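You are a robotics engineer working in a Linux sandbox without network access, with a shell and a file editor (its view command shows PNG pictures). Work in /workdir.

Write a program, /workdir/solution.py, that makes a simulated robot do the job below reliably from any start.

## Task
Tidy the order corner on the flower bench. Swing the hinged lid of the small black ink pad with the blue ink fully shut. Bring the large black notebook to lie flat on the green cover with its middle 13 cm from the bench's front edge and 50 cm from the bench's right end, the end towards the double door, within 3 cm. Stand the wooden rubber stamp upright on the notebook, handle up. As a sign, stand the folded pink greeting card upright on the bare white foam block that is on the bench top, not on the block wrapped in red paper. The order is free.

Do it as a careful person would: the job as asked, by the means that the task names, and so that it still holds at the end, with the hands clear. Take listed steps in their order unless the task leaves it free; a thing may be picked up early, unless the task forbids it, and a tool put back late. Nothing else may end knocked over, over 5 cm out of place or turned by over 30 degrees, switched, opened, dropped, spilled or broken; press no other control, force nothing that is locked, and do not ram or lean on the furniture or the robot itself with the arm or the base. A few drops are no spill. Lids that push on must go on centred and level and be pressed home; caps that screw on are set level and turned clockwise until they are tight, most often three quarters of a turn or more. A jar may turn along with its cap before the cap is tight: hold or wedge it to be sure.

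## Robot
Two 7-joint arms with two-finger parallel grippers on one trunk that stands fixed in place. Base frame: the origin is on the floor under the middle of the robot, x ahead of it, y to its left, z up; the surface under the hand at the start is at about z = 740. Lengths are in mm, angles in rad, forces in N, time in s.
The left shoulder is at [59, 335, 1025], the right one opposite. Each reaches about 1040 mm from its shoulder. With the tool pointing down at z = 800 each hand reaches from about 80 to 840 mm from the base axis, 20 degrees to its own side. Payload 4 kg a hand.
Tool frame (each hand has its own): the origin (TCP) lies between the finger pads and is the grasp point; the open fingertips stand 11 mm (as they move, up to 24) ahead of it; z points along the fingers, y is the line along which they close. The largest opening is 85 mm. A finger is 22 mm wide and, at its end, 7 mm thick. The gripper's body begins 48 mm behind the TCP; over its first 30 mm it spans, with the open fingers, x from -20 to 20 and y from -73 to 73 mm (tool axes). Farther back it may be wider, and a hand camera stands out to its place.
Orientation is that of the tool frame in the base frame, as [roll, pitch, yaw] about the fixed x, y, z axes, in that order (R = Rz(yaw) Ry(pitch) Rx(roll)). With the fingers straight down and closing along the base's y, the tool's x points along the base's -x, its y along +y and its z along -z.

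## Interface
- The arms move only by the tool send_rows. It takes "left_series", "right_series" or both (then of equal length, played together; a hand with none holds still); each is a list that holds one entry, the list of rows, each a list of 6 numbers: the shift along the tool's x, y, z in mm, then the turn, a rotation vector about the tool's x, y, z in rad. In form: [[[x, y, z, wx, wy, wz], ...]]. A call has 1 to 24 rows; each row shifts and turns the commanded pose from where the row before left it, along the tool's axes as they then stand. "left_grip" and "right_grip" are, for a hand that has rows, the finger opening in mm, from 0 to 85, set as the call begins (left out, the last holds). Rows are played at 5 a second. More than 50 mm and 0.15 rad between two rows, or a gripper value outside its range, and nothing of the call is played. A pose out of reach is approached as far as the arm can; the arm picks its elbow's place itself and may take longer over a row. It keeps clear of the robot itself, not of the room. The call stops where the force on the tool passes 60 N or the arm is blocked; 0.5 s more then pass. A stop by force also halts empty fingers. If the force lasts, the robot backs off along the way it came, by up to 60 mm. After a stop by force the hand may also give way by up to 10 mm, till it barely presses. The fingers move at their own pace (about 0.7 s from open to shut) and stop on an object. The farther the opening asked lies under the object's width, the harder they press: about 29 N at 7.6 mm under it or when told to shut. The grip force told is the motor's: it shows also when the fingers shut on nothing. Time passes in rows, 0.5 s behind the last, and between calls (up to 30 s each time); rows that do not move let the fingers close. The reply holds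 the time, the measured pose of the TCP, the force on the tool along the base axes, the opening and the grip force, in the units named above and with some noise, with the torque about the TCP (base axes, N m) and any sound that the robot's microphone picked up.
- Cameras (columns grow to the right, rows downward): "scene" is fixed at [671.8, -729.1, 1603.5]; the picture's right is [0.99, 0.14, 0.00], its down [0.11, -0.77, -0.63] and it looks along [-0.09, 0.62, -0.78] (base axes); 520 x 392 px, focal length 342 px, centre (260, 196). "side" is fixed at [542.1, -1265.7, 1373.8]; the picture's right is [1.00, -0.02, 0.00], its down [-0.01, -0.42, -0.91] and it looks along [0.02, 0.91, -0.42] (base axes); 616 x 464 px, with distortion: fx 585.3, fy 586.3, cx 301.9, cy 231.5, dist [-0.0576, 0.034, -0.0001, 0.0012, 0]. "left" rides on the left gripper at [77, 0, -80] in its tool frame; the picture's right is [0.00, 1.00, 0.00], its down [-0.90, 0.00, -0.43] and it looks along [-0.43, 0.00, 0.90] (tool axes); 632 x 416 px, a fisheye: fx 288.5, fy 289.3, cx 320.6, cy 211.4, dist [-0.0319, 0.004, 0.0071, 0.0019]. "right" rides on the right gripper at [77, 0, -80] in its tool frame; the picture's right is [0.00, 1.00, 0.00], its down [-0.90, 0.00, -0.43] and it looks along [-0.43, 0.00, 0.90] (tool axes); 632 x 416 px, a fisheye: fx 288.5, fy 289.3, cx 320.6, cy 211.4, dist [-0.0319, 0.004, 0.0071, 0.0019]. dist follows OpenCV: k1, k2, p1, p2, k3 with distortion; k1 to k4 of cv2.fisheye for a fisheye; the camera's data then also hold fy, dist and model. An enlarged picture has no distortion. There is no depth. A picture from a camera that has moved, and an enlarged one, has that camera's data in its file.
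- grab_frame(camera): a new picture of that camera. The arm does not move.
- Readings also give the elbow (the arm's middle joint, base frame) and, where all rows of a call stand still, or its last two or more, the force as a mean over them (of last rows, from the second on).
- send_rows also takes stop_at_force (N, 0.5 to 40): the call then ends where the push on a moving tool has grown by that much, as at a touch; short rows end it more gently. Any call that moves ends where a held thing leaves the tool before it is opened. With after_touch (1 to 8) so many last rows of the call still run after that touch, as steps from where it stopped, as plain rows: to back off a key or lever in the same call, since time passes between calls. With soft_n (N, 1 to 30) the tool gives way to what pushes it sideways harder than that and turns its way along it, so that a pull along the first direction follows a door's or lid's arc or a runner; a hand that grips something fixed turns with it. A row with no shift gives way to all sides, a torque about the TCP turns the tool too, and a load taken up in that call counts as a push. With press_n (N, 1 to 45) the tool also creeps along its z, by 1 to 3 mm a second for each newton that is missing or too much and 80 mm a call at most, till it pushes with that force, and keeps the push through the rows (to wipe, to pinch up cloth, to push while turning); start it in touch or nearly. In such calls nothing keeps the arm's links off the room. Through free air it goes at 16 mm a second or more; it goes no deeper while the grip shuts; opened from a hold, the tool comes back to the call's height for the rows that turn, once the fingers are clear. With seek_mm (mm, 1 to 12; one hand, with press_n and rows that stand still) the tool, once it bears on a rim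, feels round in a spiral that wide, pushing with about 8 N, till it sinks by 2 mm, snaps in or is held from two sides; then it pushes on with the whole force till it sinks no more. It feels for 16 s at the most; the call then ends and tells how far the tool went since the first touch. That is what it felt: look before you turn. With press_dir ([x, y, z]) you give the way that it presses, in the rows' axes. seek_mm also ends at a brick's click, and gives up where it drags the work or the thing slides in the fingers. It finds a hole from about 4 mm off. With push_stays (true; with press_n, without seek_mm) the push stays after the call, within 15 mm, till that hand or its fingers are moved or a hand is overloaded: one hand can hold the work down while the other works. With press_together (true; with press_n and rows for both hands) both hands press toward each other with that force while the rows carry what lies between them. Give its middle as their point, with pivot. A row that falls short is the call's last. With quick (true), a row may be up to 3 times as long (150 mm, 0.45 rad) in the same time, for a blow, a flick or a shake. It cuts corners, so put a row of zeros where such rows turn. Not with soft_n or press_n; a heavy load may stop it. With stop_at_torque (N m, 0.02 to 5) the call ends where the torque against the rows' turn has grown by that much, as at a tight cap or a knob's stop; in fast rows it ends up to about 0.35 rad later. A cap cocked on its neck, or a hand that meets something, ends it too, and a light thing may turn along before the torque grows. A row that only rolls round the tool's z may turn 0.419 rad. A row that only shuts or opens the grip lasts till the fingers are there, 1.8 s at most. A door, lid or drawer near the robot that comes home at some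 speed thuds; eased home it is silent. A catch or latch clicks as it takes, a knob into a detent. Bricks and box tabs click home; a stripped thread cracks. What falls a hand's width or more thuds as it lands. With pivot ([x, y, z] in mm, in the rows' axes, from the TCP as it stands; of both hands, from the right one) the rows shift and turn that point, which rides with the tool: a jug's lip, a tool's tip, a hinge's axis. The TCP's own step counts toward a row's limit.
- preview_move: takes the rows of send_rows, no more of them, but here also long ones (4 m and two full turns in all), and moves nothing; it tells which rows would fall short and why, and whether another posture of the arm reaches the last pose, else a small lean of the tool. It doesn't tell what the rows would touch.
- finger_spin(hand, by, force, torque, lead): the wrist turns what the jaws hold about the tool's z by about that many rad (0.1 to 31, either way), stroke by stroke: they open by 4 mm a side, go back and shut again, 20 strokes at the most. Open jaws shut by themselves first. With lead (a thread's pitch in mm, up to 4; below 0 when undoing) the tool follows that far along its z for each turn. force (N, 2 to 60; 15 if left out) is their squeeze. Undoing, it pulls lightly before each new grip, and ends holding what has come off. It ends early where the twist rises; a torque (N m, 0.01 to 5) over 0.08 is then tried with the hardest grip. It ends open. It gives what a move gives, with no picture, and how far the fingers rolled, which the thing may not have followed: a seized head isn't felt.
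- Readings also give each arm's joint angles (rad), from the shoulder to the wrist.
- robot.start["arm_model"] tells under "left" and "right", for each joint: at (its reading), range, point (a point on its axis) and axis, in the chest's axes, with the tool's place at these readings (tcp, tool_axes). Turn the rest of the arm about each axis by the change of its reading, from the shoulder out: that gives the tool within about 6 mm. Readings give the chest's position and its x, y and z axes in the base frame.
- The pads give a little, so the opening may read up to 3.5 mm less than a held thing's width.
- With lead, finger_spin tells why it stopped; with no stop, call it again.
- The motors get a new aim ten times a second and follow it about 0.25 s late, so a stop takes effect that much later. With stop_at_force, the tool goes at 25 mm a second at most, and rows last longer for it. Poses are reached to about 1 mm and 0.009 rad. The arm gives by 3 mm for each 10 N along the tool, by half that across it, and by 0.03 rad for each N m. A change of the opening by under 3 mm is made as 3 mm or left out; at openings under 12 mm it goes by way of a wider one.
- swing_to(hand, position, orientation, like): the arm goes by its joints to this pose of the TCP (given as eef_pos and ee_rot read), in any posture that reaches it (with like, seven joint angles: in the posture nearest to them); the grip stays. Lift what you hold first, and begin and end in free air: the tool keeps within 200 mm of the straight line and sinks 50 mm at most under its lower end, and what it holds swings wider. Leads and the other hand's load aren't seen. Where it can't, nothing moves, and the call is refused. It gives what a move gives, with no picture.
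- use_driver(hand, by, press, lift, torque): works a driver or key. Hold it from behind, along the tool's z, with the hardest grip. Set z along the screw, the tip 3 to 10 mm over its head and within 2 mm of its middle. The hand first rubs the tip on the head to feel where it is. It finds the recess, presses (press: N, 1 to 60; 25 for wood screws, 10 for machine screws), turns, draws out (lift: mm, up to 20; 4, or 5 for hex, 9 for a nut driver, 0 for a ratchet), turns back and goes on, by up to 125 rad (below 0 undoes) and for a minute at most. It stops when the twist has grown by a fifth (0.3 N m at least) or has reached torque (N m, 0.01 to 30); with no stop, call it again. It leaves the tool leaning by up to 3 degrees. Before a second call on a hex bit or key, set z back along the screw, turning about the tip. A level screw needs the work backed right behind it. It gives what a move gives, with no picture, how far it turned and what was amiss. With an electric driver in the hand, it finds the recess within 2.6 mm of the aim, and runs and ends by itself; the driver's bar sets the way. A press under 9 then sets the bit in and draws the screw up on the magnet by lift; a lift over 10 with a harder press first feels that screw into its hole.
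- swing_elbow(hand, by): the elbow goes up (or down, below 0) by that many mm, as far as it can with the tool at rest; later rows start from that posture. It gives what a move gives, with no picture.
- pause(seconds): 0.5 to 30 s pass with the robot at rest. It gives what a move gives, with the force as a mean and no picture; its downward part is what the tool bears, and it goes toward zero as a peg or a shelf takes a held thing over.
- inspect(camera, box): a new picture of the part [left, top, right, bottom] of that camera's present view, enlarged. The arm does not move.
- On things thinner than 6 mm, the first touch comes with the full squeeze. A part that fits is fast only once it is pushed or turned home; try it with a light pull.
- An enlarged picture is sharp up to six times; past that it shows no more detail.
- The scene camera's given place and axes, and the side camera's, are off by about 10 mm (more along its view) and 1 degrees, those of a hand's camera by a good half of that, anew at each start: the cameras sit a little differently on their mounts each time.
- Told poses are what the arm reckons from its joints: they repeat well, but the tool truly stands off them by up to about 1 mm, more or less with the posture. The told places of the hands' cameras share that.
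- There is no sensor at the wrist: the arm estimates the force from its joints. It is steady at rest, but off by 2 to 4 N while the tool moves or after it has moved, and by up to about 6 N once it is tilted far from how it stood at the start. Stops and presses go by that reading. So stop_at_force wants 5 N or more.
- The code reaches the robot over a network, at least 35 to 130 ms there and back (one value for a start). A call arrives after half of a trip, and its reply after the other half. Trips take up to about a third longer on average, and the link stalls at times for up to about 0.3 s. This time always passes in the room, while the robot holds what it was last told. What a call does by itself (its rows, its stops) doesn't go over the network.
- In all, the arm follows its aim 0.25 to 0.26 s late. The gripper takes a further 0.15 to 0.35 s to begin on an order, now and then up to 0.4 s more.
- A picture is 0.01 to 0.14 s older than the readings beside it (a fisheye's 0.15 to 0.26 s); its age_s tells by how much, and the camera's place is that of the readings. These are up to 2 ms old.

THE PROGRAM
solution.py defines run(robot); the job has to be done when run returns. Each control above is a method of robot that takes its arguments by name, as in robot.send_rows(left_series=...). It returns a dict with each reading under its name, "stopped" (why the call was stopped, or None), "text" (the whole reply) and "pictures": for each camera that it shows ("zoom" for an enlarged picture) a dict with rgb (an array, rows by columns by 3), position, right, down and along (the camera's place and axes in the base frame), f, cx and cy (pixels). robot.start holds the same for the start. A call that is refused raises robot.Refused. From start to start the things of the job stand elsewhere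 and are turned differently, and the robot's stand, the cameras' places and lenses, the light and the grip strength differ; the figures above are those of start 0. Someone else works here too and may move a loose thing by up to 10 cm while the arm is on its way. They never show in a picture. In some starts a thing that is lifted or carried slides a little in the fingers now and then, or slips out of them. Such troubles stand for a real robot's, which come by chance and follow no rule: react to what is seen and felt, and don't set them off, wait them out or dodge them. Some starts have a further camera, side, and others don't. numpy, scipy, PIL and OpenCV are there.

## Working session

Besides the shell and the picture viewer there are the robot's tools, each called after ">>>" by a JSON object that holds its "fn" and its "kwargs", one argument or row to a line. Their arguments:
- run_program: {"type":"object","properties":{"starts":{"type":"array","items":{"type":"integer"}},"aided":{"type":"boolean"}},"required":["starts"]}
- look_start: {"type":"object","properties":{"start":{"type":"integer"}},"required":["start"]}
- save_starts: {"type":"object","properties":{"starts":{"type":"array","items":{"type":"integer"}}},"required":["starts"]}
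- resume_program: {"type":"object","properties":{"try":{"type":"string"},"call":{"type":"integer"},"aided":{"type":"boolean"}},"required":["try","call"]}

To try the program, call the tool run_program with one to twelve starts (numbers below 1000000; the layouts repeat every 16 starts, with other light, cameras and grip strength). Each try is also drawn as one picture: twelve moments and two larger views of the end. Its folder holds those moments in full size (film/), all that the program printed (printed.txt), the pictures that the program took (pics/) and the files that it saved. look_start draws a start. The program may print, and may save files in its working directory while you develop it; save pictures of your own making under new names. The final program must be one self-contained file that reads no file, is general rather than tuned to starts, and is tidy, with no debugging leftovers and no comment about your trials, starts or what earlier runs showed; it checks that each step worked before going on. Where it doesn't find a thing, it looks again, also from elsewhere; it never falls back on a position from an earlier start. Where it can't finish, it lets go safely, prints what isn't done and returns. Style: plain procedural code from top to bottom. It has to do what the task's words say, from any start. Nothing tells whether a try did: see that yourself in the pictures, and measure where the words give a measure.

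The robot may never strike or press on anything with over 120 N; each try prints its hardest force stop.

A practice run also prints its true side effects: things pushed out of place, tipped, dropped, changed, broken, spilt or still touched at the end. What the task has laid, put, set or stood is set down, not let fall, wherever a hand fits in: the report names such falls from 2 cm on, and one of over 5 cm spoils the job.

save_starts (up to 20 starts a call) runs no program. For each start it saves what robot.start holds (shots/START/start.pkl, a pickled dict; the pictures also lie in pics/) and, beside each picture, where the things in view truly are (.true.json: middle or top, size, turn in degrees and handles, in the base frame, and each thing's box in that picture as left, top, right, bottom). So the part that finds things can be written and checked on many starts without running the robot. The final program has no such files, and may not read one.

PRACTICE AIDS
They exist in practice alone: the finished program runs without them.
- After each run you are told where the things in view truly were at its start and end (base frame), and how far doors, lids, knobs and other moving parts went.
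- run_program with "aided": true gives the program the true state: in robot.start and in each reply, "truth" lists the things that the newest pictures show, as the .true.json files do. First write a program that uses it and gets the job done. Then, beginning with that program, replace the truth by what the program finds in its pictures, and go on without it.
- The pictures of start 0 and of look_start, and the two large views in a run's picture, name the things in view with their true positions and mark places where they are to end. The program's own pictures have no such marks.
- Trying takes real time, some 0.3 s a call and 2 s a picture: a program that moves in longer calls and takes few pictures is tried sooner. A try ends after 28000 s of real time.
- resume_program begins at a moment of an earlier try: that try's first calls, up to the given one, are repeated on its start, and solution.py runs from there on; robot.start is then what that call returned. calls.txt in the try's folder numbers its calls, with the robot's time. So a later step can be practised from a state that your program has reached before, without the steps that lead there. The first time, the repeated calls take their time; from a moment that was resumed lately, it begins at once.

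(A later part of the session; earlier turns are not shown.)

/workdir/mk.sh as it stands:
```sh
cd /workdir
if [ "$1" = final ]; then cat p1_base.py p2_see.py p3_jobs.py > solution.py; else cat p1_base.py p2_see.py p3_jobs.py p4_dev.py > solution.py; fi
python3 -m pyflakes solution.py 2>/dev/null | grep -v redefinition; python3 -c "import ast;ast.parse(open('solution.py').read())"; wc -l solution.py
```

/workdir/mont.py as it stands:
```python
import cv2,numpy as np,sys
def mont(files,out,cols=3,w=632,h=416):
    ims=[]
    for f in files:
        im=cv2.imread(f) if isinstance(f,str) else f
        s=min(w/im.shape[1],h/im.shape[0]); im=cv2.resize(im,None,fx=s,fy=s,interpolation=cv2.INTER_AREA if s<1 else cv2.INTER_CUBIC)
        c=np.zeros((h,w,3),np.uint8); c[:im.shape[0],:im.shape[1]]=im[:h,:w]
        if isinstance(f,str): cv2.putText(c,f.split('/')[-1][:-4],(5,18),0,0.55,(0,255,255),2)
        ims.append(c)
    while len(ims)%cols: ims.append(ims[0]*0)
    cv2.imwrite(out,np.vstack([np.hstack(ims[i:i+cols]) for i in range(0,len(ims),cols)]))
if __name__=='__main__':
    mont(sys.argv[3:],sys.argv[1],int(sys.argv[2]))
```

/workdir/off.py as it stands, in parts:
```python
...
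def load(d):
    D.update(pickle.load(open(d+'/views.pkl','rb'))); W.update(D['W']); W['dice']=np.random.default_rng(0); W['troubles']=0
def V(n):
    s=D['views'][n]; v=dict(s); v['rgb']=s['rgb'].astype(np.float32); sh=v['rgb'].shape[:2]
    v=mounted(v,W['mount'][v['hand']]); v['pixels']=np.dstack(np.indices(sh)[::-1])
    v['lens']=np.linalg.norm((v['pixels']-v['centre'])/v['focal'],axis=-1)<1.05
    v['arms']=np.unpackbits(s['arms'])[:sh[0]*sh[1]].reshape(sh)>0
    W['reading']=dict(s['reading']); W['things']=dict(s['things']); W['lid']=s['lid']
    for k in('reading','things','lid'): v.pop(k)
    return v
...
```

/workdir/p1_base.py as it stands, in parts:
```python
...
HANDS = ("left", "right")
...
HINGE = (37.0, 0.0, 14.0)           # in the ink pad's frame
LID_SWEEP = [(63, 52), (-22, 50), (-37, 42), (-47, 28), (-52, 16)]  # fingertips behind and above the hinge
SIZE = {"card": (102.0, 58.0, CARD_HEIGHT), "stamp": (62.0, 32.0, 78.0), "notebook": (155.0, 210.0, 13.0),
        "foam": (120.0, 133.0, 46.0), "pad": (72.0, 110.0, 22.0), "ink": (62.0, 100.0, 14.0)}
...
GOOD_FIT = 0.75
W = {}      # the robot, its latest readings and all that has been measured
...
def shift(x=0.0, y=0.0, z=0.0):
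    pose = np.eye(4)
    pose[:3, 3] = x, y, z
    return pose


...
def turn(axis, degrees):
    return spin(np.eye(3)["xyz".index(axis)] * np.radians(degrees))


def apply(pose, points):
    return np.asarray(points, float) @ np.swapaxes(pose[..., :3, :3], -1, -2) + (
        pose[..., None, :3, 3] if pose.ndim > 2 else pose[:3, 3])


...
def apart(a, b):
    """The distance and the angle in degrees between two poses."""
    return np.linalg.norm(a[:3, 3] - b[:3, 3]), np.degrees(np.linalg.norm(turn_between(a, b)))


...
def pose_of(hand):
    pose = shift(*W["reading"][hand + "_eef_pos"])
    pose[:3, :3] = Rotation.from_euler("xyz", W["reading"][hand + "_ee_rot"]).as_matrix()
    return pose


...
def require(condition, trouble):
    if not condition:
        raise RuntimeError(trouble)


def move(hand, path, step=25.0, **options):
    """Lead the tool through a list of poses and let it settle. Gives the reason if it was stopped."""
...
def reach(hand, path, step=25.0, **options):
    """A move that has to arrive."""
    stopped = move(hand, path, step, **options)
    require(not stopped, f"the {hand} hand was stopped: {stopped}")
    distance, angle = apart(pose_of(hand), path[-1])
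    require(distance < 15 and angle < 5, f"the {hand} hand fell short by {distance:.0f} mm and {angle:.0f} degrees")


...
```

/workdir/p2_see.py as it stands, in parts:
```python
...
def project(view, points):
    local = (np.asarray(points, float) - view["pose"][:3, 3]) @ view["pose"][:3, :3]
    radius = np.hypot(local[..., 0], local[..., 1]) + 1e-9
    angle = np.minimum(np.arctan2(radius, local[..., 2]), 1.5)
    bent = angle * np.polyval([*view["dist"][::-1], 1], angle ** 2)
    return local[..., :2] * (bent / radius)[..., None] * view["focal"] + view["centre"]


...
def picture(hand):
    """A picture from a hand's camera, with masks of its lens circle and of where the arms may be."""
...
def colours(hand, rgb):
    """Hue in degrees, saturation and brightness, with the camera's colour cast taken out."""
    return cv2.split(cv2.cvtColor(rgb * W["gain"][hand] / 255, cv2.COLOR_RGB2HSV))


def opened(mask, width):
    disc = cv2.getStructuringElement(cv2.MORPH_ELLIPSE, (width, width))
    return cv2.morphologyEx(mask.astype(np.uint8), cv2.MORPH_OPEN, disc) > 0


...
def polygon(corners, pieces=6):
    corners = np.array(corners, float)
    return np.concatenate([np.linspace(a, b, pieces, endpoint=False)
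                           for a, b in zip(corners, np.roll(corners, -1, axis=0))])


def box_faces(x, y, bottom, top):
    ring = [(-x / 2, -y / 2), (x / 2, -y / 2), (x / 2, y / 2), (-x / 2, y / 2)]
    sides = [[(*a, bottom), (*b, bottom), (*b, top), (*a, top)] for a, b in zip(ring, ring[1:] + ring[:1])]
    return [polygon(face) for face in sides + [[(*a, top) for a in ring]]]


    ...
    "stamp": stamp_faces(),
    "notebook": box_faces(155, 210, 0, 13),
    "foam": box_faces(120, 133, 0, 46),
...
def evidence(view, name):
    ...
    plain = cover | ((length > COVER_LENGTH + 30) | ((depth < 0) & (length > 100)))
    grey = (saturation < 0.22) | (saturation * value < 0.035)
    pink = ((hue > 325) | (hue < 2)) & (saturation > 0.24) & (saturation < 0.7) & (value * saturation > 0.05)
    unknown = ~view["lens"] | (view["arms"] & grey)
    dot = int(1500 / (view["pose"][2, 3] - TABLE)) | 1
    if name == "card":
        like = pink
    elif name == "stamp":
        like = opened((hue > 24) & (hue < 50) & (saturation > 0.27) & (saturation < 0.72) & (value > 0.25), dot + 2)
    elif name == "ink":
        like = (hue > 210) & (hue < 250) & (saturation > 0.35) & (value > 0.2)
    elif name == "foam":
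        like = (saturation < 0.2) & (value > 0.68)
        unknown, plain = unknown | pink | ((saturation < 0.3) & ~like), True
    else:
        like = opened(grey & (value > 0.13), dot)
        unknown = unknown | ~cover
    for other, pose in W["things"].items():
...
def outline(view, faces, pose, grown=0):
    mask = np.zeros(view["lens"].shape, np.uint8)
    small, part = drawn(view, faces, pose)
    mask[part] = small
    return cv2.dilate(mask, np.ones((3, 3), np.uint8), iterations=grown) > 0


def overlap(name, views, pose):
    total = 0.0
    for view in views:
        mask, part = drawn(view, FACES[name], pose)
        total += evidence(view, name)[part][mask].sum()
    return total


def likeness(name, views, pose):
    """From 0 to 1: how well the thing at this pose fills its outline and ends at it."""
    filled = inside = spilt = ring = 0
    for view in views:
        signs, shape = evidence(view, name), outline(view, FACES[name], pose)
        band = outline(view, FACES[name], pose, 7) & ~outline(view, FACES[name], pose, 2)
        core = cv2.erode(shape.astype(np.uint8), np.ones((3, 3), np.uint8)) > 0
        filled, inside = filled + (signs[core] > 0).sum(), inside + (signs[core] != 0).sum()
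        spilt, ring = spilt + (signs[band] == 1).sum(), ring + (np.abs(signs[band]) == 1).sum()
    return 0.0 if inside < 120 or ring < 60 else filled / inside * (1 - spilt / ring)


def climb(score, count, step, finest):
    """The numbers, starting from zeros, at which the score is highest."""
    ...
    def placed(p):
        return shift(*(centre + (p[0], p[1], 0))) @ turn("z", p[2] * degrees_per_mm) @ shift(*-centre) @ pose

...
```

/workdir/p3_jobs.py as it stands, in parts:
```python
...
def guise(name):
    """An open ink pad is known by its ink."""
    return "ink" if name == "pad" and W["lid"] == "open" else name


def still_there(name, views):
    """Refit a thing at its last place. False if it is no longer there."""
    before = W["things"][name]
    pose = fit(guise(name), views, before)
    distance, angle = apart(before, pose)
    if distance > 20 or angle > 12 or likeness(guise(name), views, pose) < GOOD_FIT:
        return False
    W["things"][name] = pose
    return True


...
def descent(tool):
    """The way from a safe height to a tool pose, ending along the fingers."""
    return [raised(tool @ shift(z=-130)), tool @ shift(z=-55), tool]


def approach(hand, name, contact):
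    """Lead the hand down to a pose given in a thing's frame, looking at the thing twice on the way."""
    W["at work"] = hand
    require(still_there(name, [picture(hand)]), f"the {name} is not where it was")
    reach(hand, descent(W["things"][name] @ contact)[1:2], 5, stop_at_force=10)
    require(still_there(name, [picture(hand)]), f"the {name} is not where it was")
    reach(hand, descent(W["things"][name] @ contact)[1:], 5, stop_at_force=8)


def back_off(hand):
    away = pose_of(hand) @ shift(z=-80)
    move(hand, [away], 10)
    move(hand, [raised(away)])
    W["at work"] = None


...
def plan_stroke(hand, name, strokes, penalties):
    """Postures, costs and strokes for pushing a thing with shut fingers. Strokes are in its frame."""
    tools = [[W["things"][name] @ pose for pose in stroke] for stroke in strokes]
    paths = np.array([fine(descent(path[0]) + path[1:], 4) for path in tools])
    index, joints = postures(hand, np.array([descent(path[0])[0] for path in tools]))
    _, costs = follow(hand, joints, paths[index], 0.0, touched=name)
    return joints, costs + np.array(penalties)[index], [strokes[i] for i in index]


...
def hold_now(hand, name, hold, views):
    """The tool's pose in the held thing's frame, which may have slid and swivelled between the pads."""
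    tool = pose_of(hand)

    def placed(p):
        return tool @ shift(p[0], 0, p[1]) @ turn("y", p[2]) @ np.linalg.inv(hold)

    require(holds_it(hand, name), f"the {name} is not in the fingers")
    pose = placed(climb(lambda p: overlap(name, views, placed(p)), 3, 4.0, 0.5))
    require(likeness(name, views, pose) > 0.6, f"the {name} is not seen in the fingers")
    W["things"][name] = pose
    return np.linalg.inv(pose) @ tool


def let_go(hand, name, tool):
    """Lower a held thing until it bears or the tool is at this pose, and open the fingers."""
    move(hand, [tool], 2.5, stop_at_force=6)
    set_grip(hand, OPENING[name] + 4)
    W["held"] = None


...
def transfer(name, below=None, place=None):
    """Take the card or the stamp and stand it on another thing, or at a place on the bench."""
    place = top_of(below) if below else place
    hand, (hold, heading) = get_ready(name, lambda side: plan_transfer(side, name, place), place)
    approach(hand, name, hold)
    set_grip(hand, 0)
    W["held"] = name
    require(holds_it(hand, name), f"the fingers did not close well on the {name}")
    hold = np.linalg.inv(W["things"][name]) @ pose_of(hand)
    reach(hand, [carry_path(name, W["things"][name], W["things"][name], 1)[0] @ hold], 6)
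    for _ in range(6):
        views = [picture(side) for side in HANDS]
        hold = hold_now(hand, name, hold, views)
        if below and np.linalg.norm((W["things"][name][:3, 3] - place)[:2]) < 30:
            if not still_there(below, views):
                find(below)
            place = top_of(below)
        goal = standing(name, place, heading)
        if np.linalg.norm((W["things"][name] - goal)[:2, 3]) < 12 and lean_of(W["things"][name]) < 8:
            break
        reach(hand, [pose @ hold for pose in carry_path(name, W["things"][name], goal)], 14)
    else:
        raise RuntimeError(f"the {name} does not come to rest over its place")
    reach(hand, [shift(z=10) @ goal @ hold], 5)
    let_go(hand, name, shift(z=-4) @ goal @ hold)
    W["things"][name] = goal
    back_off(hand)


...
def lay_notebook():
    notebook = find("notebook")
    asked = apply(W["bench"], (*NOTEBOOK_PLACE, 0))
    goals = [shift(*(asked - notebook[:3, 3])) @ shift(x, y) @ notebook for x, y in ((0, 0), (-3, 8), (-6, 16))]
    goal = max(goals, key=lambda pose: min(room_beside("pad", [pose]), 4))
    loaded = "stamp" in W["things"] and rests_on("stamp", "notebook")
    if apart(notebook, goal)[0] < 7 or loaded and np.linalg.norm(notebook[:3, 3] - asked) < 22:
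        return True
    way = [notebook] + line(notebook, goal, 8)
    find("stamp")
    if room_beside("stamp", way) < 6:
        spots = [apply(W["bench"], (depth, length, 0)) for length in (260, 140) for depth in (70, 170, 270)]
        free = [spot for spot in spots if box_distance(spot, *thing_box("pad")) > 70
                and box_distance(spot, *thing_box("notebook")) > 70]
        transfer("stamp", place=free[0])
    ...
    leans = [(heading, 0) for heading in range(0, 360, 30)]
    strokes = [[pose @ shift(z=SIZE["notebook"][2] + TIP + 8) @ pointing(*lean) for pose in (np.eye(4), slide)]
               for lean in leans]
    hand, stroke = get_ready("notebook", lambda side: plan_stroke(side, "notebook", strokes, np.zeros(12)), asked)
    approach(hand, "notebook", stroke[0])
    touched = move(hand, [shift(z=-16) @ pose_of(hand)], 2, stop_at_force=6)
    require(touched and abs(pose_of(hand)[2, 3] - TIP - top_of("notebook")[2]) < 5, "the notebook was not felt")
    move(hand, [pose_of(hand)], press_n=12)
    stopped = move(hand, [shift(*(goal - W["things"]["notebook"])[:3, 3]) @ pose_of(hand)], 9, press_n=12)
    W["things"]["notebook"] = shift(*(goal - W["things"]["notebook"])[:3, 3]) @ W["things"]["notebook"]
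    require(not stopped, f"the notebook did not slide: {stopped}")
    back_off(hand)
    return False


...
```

```bash
cd /workdir; python3 - <<'EOF'
s=open('p1_base.py').read()
s=s.replace('"notebook": (155.0, 210.0, 13.0)','"notebook": (150.0, 210.0, 13.0)')
open('p1_base.py','w').write(s)
s=open('p2_see.py').read()
s=s.replace('box_faces(155, 210, 0, 13)','box_faces(150, 210, 0, 13)')
s=s.replace('''        like = opened((hue > 24) & (hue < 50) & (saturation > 0.27) & (saturation < 0.72) & (value > 0.25), dot + 2)
''','''        wood = np.where(value > 0.25, np.abs(hue - 37) < 13, (np.abs(hue - 36) < 9) & (value > 0.07))
        like = opened(wood & (saturation > 0.27) & (saturation < 0.74), dot + 2)
''')
s=s.replace('''    """From 0 to 1: how well the thing at this pose fills its outline and ends at it."""''','''    """From 0 to 1: how well the thing at this pose fills its outline and ends at it; -1 if it is hidden."""''')
s=s.replace("return 0.0 if inside < 120","return -1.0 if inside < 120")
open('p2_see.py','w').write(s)
s=open('p3_jobs.py').read()
s=s.replace('''    if distance > 20 or angle > 12 or likeness(guise(name), views, pose) < GOOD_FIT:
        return False
''','''    if distance > 20 or angle > 15 or likeness(guise(name), views, pose) < GOOD_FIT:
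        return False
    if any(0 <= likeness(guise(name), [view], pose) < 0.4 for view in views):
        return False
''')
a=s.index('def approach'); b=s.index('def back_off')
s=s[:a]+'''def approach(hand, name, contact):
    """Lead the hand down to a pose given in a thing's frame, in stages, checking on the thing at each."""
    W["at work"] = hand
    for short in (None, 85, 55, 28, 0):
        if short is not None:
            reach(hand, [W["things"][name] @ contact @ shift(z=-short)], 5, stop_at_force=8)
        views = [picture(side) for side in HANDS if side == hand or name == "card"]
        require(still_there(name, views), f"the {name} is not where it was")


'''+s[b:]
s=s.replace("tool @ shift(z=-55), tool]","tool @ shift(z=-85), tool]")
s=s.replace("0.0, touched=name)\n    return joints, costs + np.array","0.0, touched=name, held=name)\n    return joints, costs + np.array")
s=s.replace('''    pose = placed(climb(lambda p: overlap(name, views, placed(p)), 3, 4.0, 0.5))
''','''    doubt = 0.002 * abs(overlap(name, views, placed(np.zeros(3))))
    pose = placed(climb(lambda p: overlap(name, views, placed(p)) - doubt * np.linalg.norm(p), 3, 4.0, 0.5))
''')
s=s.replace('''    stopped = move(hand, [shift(*(goal - W["things"]["notebook"])[:3, 3]) @ pose_of(hand)], 9, press_n=12)
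    W["things"]["notebook"] = shift(*(goal - W["things"]["notebook"])[:3, 3]) @ W["things"]["notebook"]
''','''    slide = shift(*(goal - W["things"]["notebook"])[:3, 3])
    end = slide @ pose_of(hand)
    stopped = move(hand, [end], 9, press_n=12) or move(hand, [end], 2, press_n=12)
    W["things"]["notebook"] = slide @ W["things"]["notebook"]
''')
s=s.replace("apart(notebook, goal)[0] < 7","apart(notebook, goal)[0] < 9")
s=s.replace("let_go(hand, name, shift(z=-4) @ goal @ hold)","let_go(hand, name, shift(z=-3) @ goal @ hold)")
open('p3_jobs.py','w').write(s)
EOF
cat > tt.sh <<'EOF'
# summary of a trace: troubles, true moves and key fits
grep -v "travel\|send_rows\|swing_to\|still_there .* True\|rough_b\|-> True" $1/trace.txt | sed -e 's/^ *//' -e 's/  */ /g' | tail -n +7 | cut -c1-${2:-170}
EOF
sh mk.sh
```

```text
1235 solution.py
```

>>> {"fn": "run_program", "kwargs": {
  "starts": [1,2,3,4],
  "aided": true
}}

```text
start 1: the program ran to its end; ended at 1270 s after 659 calls; force stops 0; side effects: none; picture: runs/007_start1/film.png
truly, at the start (base frame, mm): ink pad lid middle [636.0, -260.0, 788.0], turned to 110.2 degrees (shut 0.0, open 150.0); notebook middle [515.0, 41.0, 746.0], turned -60.0 degrees; green bench cover top [512.0, -74.0, 740.0], turned -90.0 degrees; rubber stamp middle [416.0, -221.0, 779.0], turned -23.0 degrees; greeting card middle [458.0, 361.0, 814.0], turned -50.0 degrees; foam block middle [859.0, 276.0, 763.0], turned -54.0 degrees; ink pad middle [580.0, -260.0, 747.0], turned 0.0 degrees
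truly, at the end (base frame, mm): ink pad lid middle [641.0, -259.0, 776.0], turned to 137.8 degrees (shut 0.0, open 150.0); notebook middle [513.0, -25.0, 746.0], turned -54.0 degrees; green bench cover top [512.0, -74.0, 740.0], turned -90.0 degrees; rubber stamp middle [517.0, -27.0, 792.0], turned -20.0 degrees; greeting card middle [863.0, 262.0, 860.0], turned -160.0 degrees; foam block middle [860.0, 276.0, 763.0], turned -54.0 degrees; ink pad middle [572.0, -260.0, 747.0], turned 0.0 degrees
truly, parts that move: ink pad lid turns from 0 (shut) to 150 (open) degrees: 110.2 at the start, 110.2 to 137.8 on the way, 137.8 at the end; tool drawer slides from 0 (shut) to 300 (open) mm: 0 at the start, 0 to 0 on the way, 0 at the end; ribbon drawer slides from 0 (shut) to 300 (open) mm: 0 at the start, 0 to 0 on the way, 0 at the end
shut_lid: the pad is not where it was
shut_lid: the lid was not felt shut
shut_lid: the lid was not felt shut
shut_lid: the lid was not felt shut
shut_lid: the lid was not felt shut
shut_lid: the lid was not felt shut
shut_lid: the lid was not felt shut
shut_lid: the lid was not felt shut
shut_lid: the lid was not felt shut
shut_lid: the lid was not felt shut
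shut_lid: the lid was not felt shut
shut_lid: the lid was not felt shut
shut_lid: the lid was not felt shut
shut_lid: the lid was not felt shut
shut_lid: the lid was not felt shut
shut_lid: the pad is not where it was
shut_lid: the lid was not felt shut
shut_lid: the lid was not felt shut
shut_lid: the lid was not felt shut
shut_lid: the lid was not felt shut
Not done: shut the ink pad's lid
t=1270 calls=659 pictures=184

start 2: the program ran to its end; ended at 1294 s after 677 calls; force stops 0; side effects: none; picture: runs/007_start2/film.png
truly, at the start (base frame, mm): ink pad lid middle [586.0, -310.0, 788.0], turned to 110.2 degrees (shut 0.0, open 150.0); notebook middle [437.0, 53.0, 746.0], turned -60.0 degrees; green bench cover top [462.0, -124.0, 740.0], turned -90.0 degrees; rubber stamp middle [482.0, -516.0, 779.0], turned -144.0 degrees; greeting card middle [484.0, 317.0, 814.0], turned -163.0 degrees; foam block middle [809.0, 226.0, 763.0], turned -54.0 degrees; ink pad middle [530.0, -310.0, 747.0], turned 0.0 degrees; gold wrapping sheet middle [737.0, -423.0, 747.0], its own corners [[649.0, -351.0, 750.0], [665.0, -512.0, 740.0], [824.0, -498.0, 740.0], [810.0, -334.0, 740.0]], 100% lying open; black paper offcut middle [757.0, -247.0, 744.0], its own corners [[683.0, -190.0, 756.0], [700.0, -304.0, 751.0], [825.0, -328.0, 741.0], [819.0, -165.0, 740.0]], 100% lying open; bright blossom spray middle [885.0, 120.0, 766.0], turned -90.0 degrees; short maroon offcut middle [786.0, -259.0, 742.0], its own corners [[745.0, -231.0, 742.0], [730.0, -306.0, 748.0], [841.0, -334.0, 741.0], [828.0, -165.0, 740.0]], 100% lying open; small grey offcut middle [790.0, -493.0, 747.0], its own corners [[767.0, -428.0, 754.0], [772.0, -496.0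, 745.0], [812.0, -604.0, 741.0], [810.0, -443.0, 753.0]], 100% lying open; square maroon offcut middle [856.0, -395.0, 750.0], its own corners [[847.0, -320.0, 741.0], [782.0, -374.0, 750.0], [865.0, -483.0, 751.0], [931.0, -401.0, 752.0]], 100% lying open; red wrapping square middle [876.0, -24.0, 740.0], its own corners [[821.0, 56.0, 740.0], [770.0, -73.0, 740.0], [942.0, -113.0, 740.0], [973.0, 33.0, 740.0]], 100% lying open; narrow tape roll middle [886.0, -29.0, 747.0], turned -90.0 degrees; rosebud spray middle [949.0, 52.0, 785.0], turned -95.0 degrees
truly, at the end (base frame, mm): ink pad lid middle [593.0, -310.0, 776.0], turned to 137.2 degrees (shut 0.0, open 150.0); notebook middle [462.0, -72.0, 746.0], turned -54.0 degrees; green bench cover top [462.0, -124.0, 740.0], turned -90.0 degrees; rubber stamp middle [465.0, -73.0, 792.0], turned -137.0 degrees; greeting card middle [810.0, 214.0, 860.0], turned -173.0 degrees; foam block middle [809.0, 226.0, 763.0], turned -54.0 degrees; ink pad middle [525.0, -310.0, 747.0], turned 0.0 degrees
truly, parts that move: ink pad lid turns from 0 (shut) to 150 (open) degrees: 110.2 at the start, 110.2 to 137.2 on the way, 137.2 at the end; tool drawer slides from 0 (shut) to 300 (open) mm: 0 at the start, 0 to 0 on the way, 0 at the end
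shut_lid: the pad is not where it was
shut_lid: the pad is not where it was
shut_lid: the pad is not where it was
shut_lid: the lid was not felt shut
shut_lid: the lid was not felt shut
lay_notebook: the notebook is not where it was
shut_lid: the lid was not felt shut
shut_lid: the lid was not felt shut
shut_lid: the lid was not felt shut
shut_lid: the lid was not felt shut
shut_lid: the lid was not felt shut
shut_lid: the lid was not felt shut
shut_lid: the lid was not felt shut
shut_lid: the lid was not felt shut
shut_lid: the lid was not felt shut
shut_lid: the lid was not felt shut
shut_lid: the lid was not felt shut
shut_lid: the lid was not felt shut
shut_lid: the lid was not felt shut
shut_lid: the lid was not felt shut
shut_lid: the lid was not felt shut
Not done: shut the ink pad's lid
t=1294 calls=677 pictures=192

start 3: the program ran to its end; ended at 349 s after 200 calls; force stops 0; side effects: none; picture: runs/007_start3/film.png
truly, at the start (base frame, mm): ink pad lid middle [686.0, -310.0, 788.0], turned to 110.2 degrees (shut 0.0, open 150.0); notebook middle [532.0, 20.0, 746.0], turned -60.0 degrees; green bench cover top [562.0, -124.0, 740.0], turned -90.0 degrees; rubber stamp middle [707.0, -517.0, 779.0], turned 144.0 degrees; greeting card middle [616.0, 432.0, 814.0], turned 148.0 degrees; foam block middle [909.0, 226.0, 763.0], turned -54.0 degrees; ink pad middle [630.0, -310.0, 747.0], turned 0.0 degrees; tool drawer middle [625.0, -248.0, 617.0], slid to 0.0 (shut 0.0, open 300.0)
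truly, at the end (base frame, mm): ink pad lid middle [629.0, -310.0, 760.0], turned to -0.0 degrees (shut 0.0, open 150.0); notebook middle [561.0, -77.0, 746.0], turned -60.0 degrees; green bench cover top [562.0, -124.0, 740.0], turned -90.0 degrees; rubber stamp middle [561.0, -82.0, 792.0], turned 139.0 degrees; greeting card middle [901.0, 218.0, 860.0], turned 139.0 degrees; foam block middle [910.0, 226.0, 763.0], turned -54.0 degrees; ink pad middle [630.0, -310.0, 747.0], turned 0.0 degrees
truly, parts that move: ink pad lid turns from 0 (shut) to 150 (open) degrees: 110.2 at the start, -0 to 110.2 on the way, -0 at the end; tool drawer slides from 0 (shut) to 300 (open) mm: 0 at the start, 0 to 0 on the way, 0 at the end; ribbon drawer slides from 0 (shut) to 300 (open) mm: 0 at the start, 0 to 0 on the way, 0 at the end
All done.
t=349 calls=200 pictures=62

start 4: the program ran to its end; ended at 1159 s after 669 calls; force stops 0; side effects: none; picture: runs/007_start4/film.png
truly, at the start (base frame, mm): ink pad lid middle [636.0, -260.0, 788.0], turned to 110.2 degrees (shut 0.0, open 150.0); notebook middle [477.0, 113.0, 746.0], turned -60.0 degrees; green bench cover top [512.0, -74.0, 740.0], turned -90.0 degrees; rubber stamp middle [606.0, -402.0, 779.0], turned 15.0 degrees; greeting card middle [441.0, 337.0, 814.0], turned -123.0 degrees; foam block middle [859.0, 276.0, 763.0], turned -54.0 degrees; ink pad middle [580.0, -260.0, 747.0], turned 0.0 degrees
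truly, at the end (base frame, mm): ink pad lid middle [643.0, -260.0, 776.0], turned to 137.8 degrees (shut 0.0, open 150.0); notebook middle [512.0, -28.0, 746.0], turned -61.0 degrees; green bench cover top [512.0, -74.0, 740.0], turned -90.0 degrees; rubber stamp middle [514.0, -29.0, 792.0], turned 23.0 degrees; greeting card middle [857.0, 266.0, 860.0], turned 165.0 degrees; foam block middle [860.0, 276.0, 763.0], turned -53.0 degrees; ink pad middle [574.0, -260.0, 747.0], turned 0.0 degrees
truly, parts that move: ink pad lid turns from 0 (shut) to 150 (open) degrees: 110.2 at the start, 110.2 to 137.8 on the way, 137.8 at the end; tool drawer slides from 0 (shut) to 300 (open) mm: 0 at the start, 0 to 0 on the way, 0 at the end; ribbon drawer slides from 0 (shut) to 300 (open) mm: 0 at the start, 0 to 0 on the way, 0 at the end
shut_lid: the pad is not where it was
shut_lid: the lid was not felt shut
shut_lid: the lid was not felt shut
shut_lid: the lid was not felt shut
shut_lid: the lid was not felt shut
stand_card: the left hand was stopped: stopped in row 7 (left hand): the held thing left the tool; the commanded pose is now the measured one
shut_lid: the pad is not where it was
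shut_lid: the pad is not where it was
shut_lid: the lid was not felt shut
shut_lid: the lid was not felt shut
shut_lid: the lid was not felt shut
shut_lid: the lid was not felt shut
shut_lid: the lid was not felt shut
shut_lid: the pad is not where it was
shut_lid: the lid was not felt shut
shut_lid: the pad is not where it was
shut_lid: the pad is not where it was
shut_lid: the pad is not where it was
shut_lid: the pad is not where it was
shut_lid: the pad is not where it was
shut_lid: the pad is not where it was
Not done: shut the ink pad's lid
t=1159 calls=669 pictures=200
```

```bash
cd /workdir; grep "detect ink" runs/007_start*/trace.txt | awk -F: '{c[$1]++; if(c[$1]<3) print}' | cut -c1-150; cat > t1.py <<'EOF'
from off import *
ims=[]
for d in ('007_start1','007_start4'):
  load('runs/'+d)
  for n in (2,3,5):
    v=V(n); pad=shift(580,-260,740)
    _, saturation, value = colours(v["hand"], cv2.blur(v["rgb"], (3, 3)))
    black = (saturation * value < 0.05) & (value < 0.45)
    im=v['rgb'].copy()*1.5; im[black]=im[black]*0.5+[100,0,100]
    for P,c in ((pad,[0,255,0]),(pad@turn('z',180),[255,0,0])):
        lid=[apply(shift(*HINGE) @ turn("y", 110), polygon([(-10, -48, 3), (-70, -48, 3), (-70, 48, 3), (-10, 48, 3)]))]
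        o=outline(v,lid,P).astype(np.uint8); im[(cv2.dilate(o,np.ones((3,3)))-o)>0]=c
    u,w=project(v,(580,-260,760)).astype(int); u=np.clip(u,120,512); w=np.clip(w,80,336)
    ims.append(np.clip(im,0,255).astype(np.uint8)[w-80:w+80,u-120:u+120,::-1])
mont(ims,'v/a.png',3)
EOF
python3 t1.py
```

```text
runs/007_start1/trace.txt:  51.1 #29 detect ink [2, 3, 4, 5] rests1 1.00 (580.7 -260.9 740.0 h0 l0) 
runs/007_start2/trace.txt:  65.9 #30 detect ink [2, 3, 4, 5] rests1 1.00 (530.4 -310.0 740.0 h180 l0) 
runs/007_start2/trace.txt: 129.6 #57 detect ink [16, 17] rests1 1.00 (524.6 -310.0 740.0 h180 l0) 
runs/007_start3/trace.txt:  51.7 #29 detect ink [2, 3, 4, 5] rests1 1.00 (629.3 -311.5 740.0 h0 l0) 
runs/007_start4/trace.txt:  51.8 #29 detect ink [2, 3, 4, 5] rests1 1.00 (580.1 -260.5 740.0 h1 l0) 
runs/007_start4/trace.txt: 102.2 #54 detect ink [16, 17] rests1 1.00 (575.5 -259.8 740.0 h-179 l0) 
```

View /workdir/v/a.png

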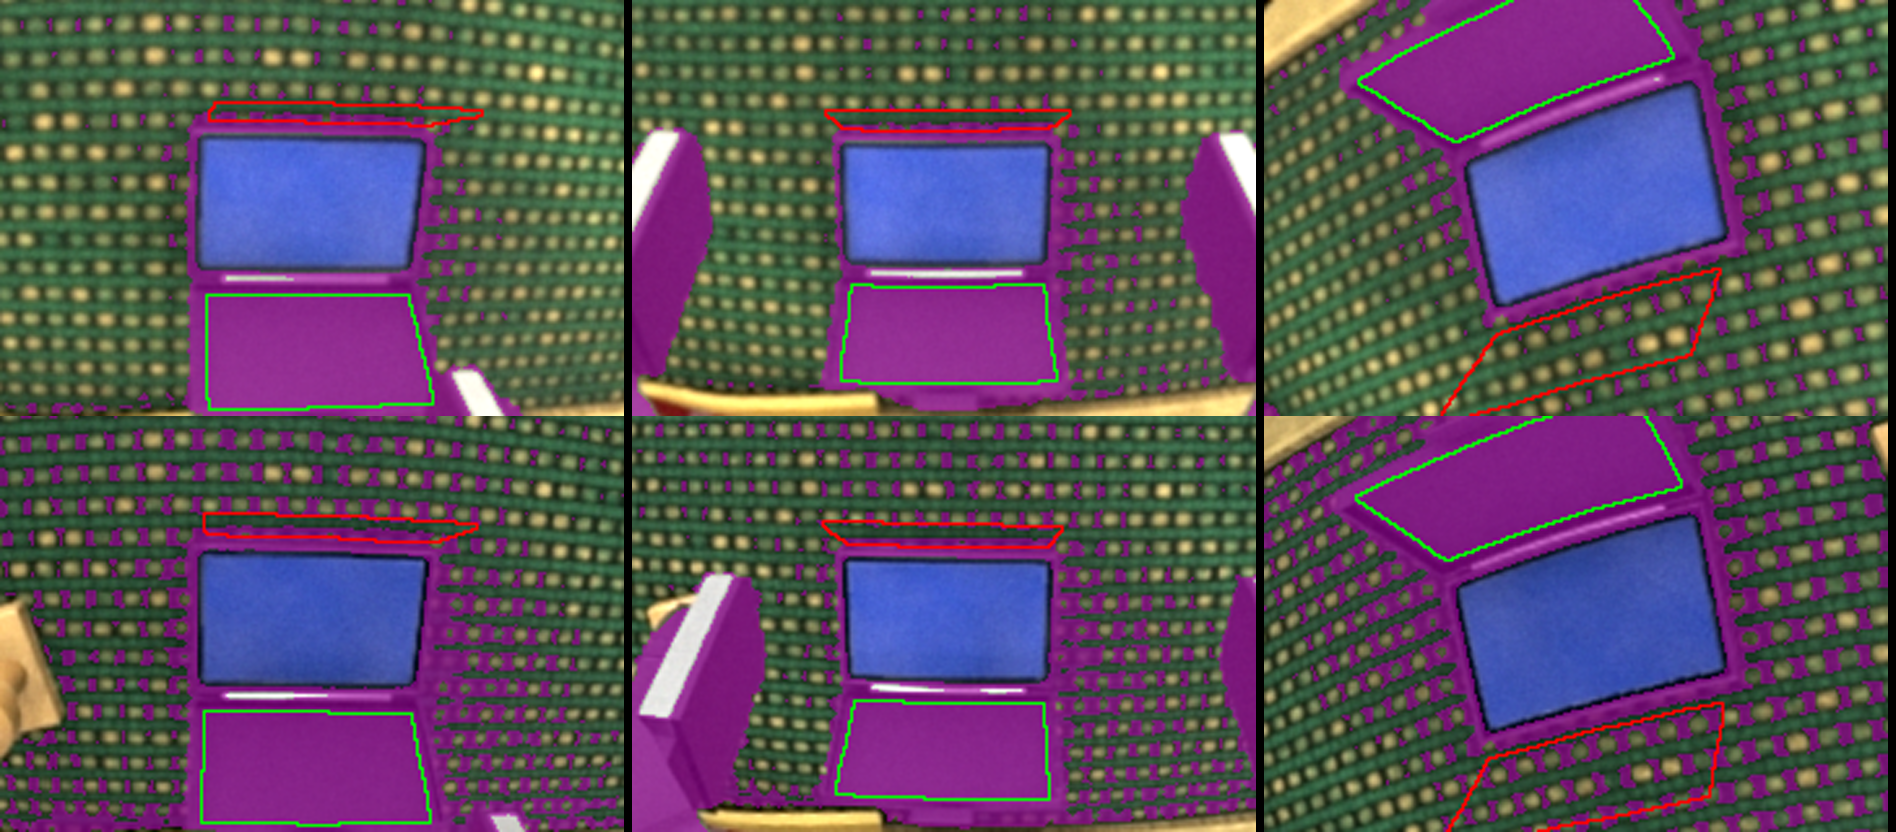

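```bash
cd /workdir; sed -n 17,75p runs/007_start1/trace.txt | grep -v "travel" | cut -c1-190; echo; sed -n 17,48p runs/007_start3/trace.txt | grep -v "travel" | cut -c1-190
```

```text
  51.1 #29 calibrate left True [-3.5  6.3 13.5 -0.3  3.4 -0.4] [1.7s]
  51.1 #29 rough_bench (398.0 -517.0 740.0 h0 l0) 
  51.1 #29 measure_bench (383.1 -529.7 740.0 h-0 l0) -0.07 [1.7s]
  51.1 #29 detect foam [6, 7, 8, 9] rests1 1.00 (863.2 278.1 740.0 h126 l0) 
  51.1 #29 detect ink [2, 3, 4, 5] rests1 1.00 (580.7 -260.9 740.0 h0 l0) 
  51.1 #29 detect notebook [6, 7, 8, 9] rests1 0.99 (518.3 38.6 740.0 h120 l0) 
  51.1 #29 detect stamp [2, 3, 4, 5] rests1 0.98 (416.7 -219.8 740.0 h153 l0) [2.0s]
  51.1 #29 detect card [6, 7, 8, 9] rests1 0.90 (445.3 356.5 740.0 h-34 l0) [1.7s]
  51.1 #29 detect card [6, 7, 8, 9] rests2 0.62 (372.8 463.3 790.5 h-24 l90) [2.9s]
  51.1 #29 attempt survey -> None [18.0s]
  68.3 #32 still_there pad [10] True 1.00 (581.7 -260.4 740.0 h0 l0) 
  75.7 #35    send_rows right 4 {'right_grip': 0.0} [580.9, -261.1, 981.3] F [-0.6, -0.5, 0.5] gap 0.0  
  78.9 #37 get_ready pad right  
  78.9 #38 still_there pad [11] True 0.97 (574.7 -260.9 740.0 h0 l0) 
  82.1 #39    send_rows right 12 {'stop_at_force': 8} [674.7, -260.1, 914.9] F [2.2, 0.4, 1.1] gap 0.0  
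  82.1 #40 still_there pad [12] True 0.92 (567.7 -260.9 740.0 h1 l0) 
  84.6 #41    send_rows right 9 {'stop_at_force': 8} [668.1, -259.1, 884.7] F [0.5, 0.9, 2.1] gap 0.0  
  84.6 #42 still_there pad [13] True 0.94 (562.7 -260.9 740.0 h-0 l0) 
  87.0 #43    send_rows right 8 {'stop_at_force': 8} [662.5, -260.6, 858.3] F [2.2, -1.5, -0.8] gap 0.0  
  87.0 #44 still_there pad [14] True 0.91 (559.7 -260.9 740.0 h3 l0) 
  89.3 #45      TRUE lid [640.0, -259.0, 777.0, 0.0, 0.0] 135.9
  89.3 #45      TRUE pad [572.0, -260.0, 747.0, 0.0, 0.0] 
  89.3 #45    send_rows right 8 {'stop_at_force': 8} [659.7, -254.5, 830.2] F [1.3, -1.4, 0.8] gap 0.0  
  89.3 #46 still_there pad [15] False -1.00 (559.7 -260.9 740.0 h3 l0) 
  89.3 #46 !!!! TROUBLE the pad is not where it was like -1.00
  92.3 #47    send_rows right 11 {} [659.6, -254.6, 910.3] F [0.2, -0.9, -0.9] gap 0.0  
  93.7 #48    send_rows right 4 {} [659.4, -254.4, 939.2] F [-0.5, -0.9, 0.6] gap 0.0  
  93.7 #48 attempt shut_lid -> False [1.5s]
  96.8 #51 still_there pad [16] True 1.00 (572.7 -259.9 740.0 h-1 l0) 
 100.8 #54    send_rows right 4 {'right_grip': 0.0} [559.6, -260.5, 981.2] F [1.2, 0.1, 0.0] gap 0.0  
 112.4 #57 get_ready pad right  
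 112.4 #58 still_there pad [17] True 1.00 (572.7 -259.4 740.0 h1 l0) 
 115.6 #59    send_rows right 12 {'stop_at_force': 8} [672.8, -256.6, 915.5] F [0.4, 1.3, -0.5] gap 0.0  
 115.6 #60 still_there pad [18] True 1.00 (573.2 -260.4 740.0 h1 l0) 
 118.2 #61    send_rows right 9 {'stop_at_force': 8} [673.0, -258.8, 884.0] F [0.3, 1.1, 1.7] gap 0.0  
 118.2 #62 still_there pad [19] True 1.00 (573.2 -260.4 740.0 h0 l0) 
 120.5 #63    send_rows right 8 {'stop_at_force': 8} [672.6, -260.6, 858.2] F [1.0, 0.1, 0.2] gap 0.0  
 120.5 #64 still_there pad [20] True 1.00 (572.7 -259.4 740.0 h0 l0) 
 122.9 #65    send_rows right 8 {'stop_at_force': 8} [672.8, -259.5, 830.2] F [0.2, 1.1, -2.2] gap 0.0  
 122.9 #66 still_there pad [21] True 1.00 (573.2 -260.4 740.0 h0 l0) 
 128.4 #67    send_rows right 24 {'stop_at_force': 12} [583.3, -260.8, 824.2] F [0.5, 0.2, 0.8] gap 0.0  
 131.8 #68    send_rows right 14 {'stop_at_force': 12} [560.0, -260.6, 793.5] F [1.9, 0.7, 2.1] gap 0.0  
 136.8 #69    send_rows right 22 {'stop_at_force': 6} [557.6, -260.2, 779.9] F [0.3, 1.0, 1.1] gap 0.0  
 136.8 #69 !!!! TROUBLE the lid was not felt shut like 1.00
 139.4 #70    send_rows right 10 {} [557.3, -261.3, 859.7] F [1.1, 0.9, -0.3] gap 0.0  
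 141.2 #71    send_rows right 6 {} [557.9, -259.8, 939.5] F [0.7, 1.9, 0.2] gap 0.0  
 141.2 #71 attempt shut_lid -> False [1.6s]
 149.9 #75 still_there pad [22] True 1.00 (573.2 -258.4 740.0 h0 l0) 
 153.9 #78    send_rows right 4 {'right_grip': 0.0} [573.2, -260.1, 981.1] F [0.2, 0.1, 0.7] gap 0.0  
 162.0 #81 get_ready pad right  

  51.7 #29 calibrate left True [-1.   2.2  5.6 -2.4  2.3 -0.9] [2.3s]
  51.7 #29 rough_bench (446.5 -566.4 740.0 h0 l0) 
  51.7 #29 measure_bench (431.0 -579.9 740.0 h-0 l0) -0.02 [1.6s]
  51.7 #29 detect foam [6, 7, 8, 9] rests1 1.00 (910.2 226.8 740.0 h126 l0) 
  51.7 #29 detect ink [2, 3, 4, 5] rests1 1.00 (629.3 -311.5 740.0 h0 l0) 
  51.7 #29 detect notebook [6, 7, 8, 9] rests1 0.99 (533.4 18.0 740.0 h120 l0) 
  51.7 #29 detect stamp [2, 3, 4, 5] rests1 0.98 (707.9 -518.4 740.0 h-34 l0) [1.8s]
  51.7 #29 detect card [6, 7, 8, 9] rests1 1.00 (626.6 441.0 740.0 h166 l0) [1.5s]
  51.7 #29 attempt survey -> None [15.2s]
  65.6 #32 still_there pad [10] True 1.00 (629.3 -311.0 740.0 h0 l0) 
  73.8 #35    send_rows right 4 {'right_grip': 0.0} [629.3, -311.7, 981.4] F [-2.1, 0.4, -3.0] gap 0.0  
  86.1 #39 get_ready pad right  
  86.1 #40 still_there pad [11] True 1.00 (629.3 -311.0 740.0 h0 l0) 
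  89.2 #41    send_rows right 12 {'stop_at_force': 8} [729.4, -311.2, 915.3] F [-1.3, 0.5, -1.3] gap 0.0  
  89.2 #42 still_there pad [12] True 1.00 (629.3 -311.0 740.0 h0 l0) 
  91.8 #43    send_rows right 9 {'stop_at_force': 8} [729.2, -310.8, 884.5] F [-2.1, 0.3, -2.0] gap 0.0  
  91.8 #44 still_there pad [13] True 1.00 (629.8 -311.0 740.0 h0 l0) 
  94.1 #45    send_rows right 8 {'stop_at_force': 8} [729.8, -310.8, 858.5] F [-1.7, 0.9, -1.2] gap 0.0  
  94.1 #46 still_there pad [14] True 1.00 (630.3 -310.5 740.0 h-1 l0) 
  96.5 #47    send_rows right 8 {'stop_at_force': 8} [730.4, -311.6, 829.3] F [-1.1, 1.1, -2.5] gap 0.0  
  96.5 #48 still_there pad [15] True 1.00 (629.8 -310.5 740.0 h0 l0) 
 102.1 #49      TRUE lid [643.0, -310.0, 785.0, 0.0, 0.0] 43.1
 102.1 #49    send_rows right 24 {'stop_at_force': 12} [639.0, -311.7, 824.6] F [-1.5, 0.1, -1.9] gap 0.0  
 105.4 #50      TRUE lid [630.0, -310.0, 765.0, 0.0, 0.0] 6.6
 105.4 #50    send_rows right 14 {'stop_at_force': 12} [614.4, -311.1, 793.2] F [-0.7, 1.6, -1.0] gap 0.0  
 109.6 #51      TRUE lid [629.0, -310.0, 760.0, 0.0, 0.0] 
 109.6 #51    send_rows right 21 {'stop_at_force': 6} [614.9, -310.7, 785.6] F [-0.5, 1.4, -0.4] gap 0.0 STOP stopped in row 18 (right hand): the force on the tool change ['heard: thud', 'st
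 112.4 #52    send_rows right 11 {} [614.7, -311.6, 865.4] F [-0.4, 0.5, -2.2] gap 0.0  
 114.0 #53    send_rows right 5 {} [615.6, -310.2, 939.0] F [-0.8, -0.5, -2.7] gap 0.0  
```

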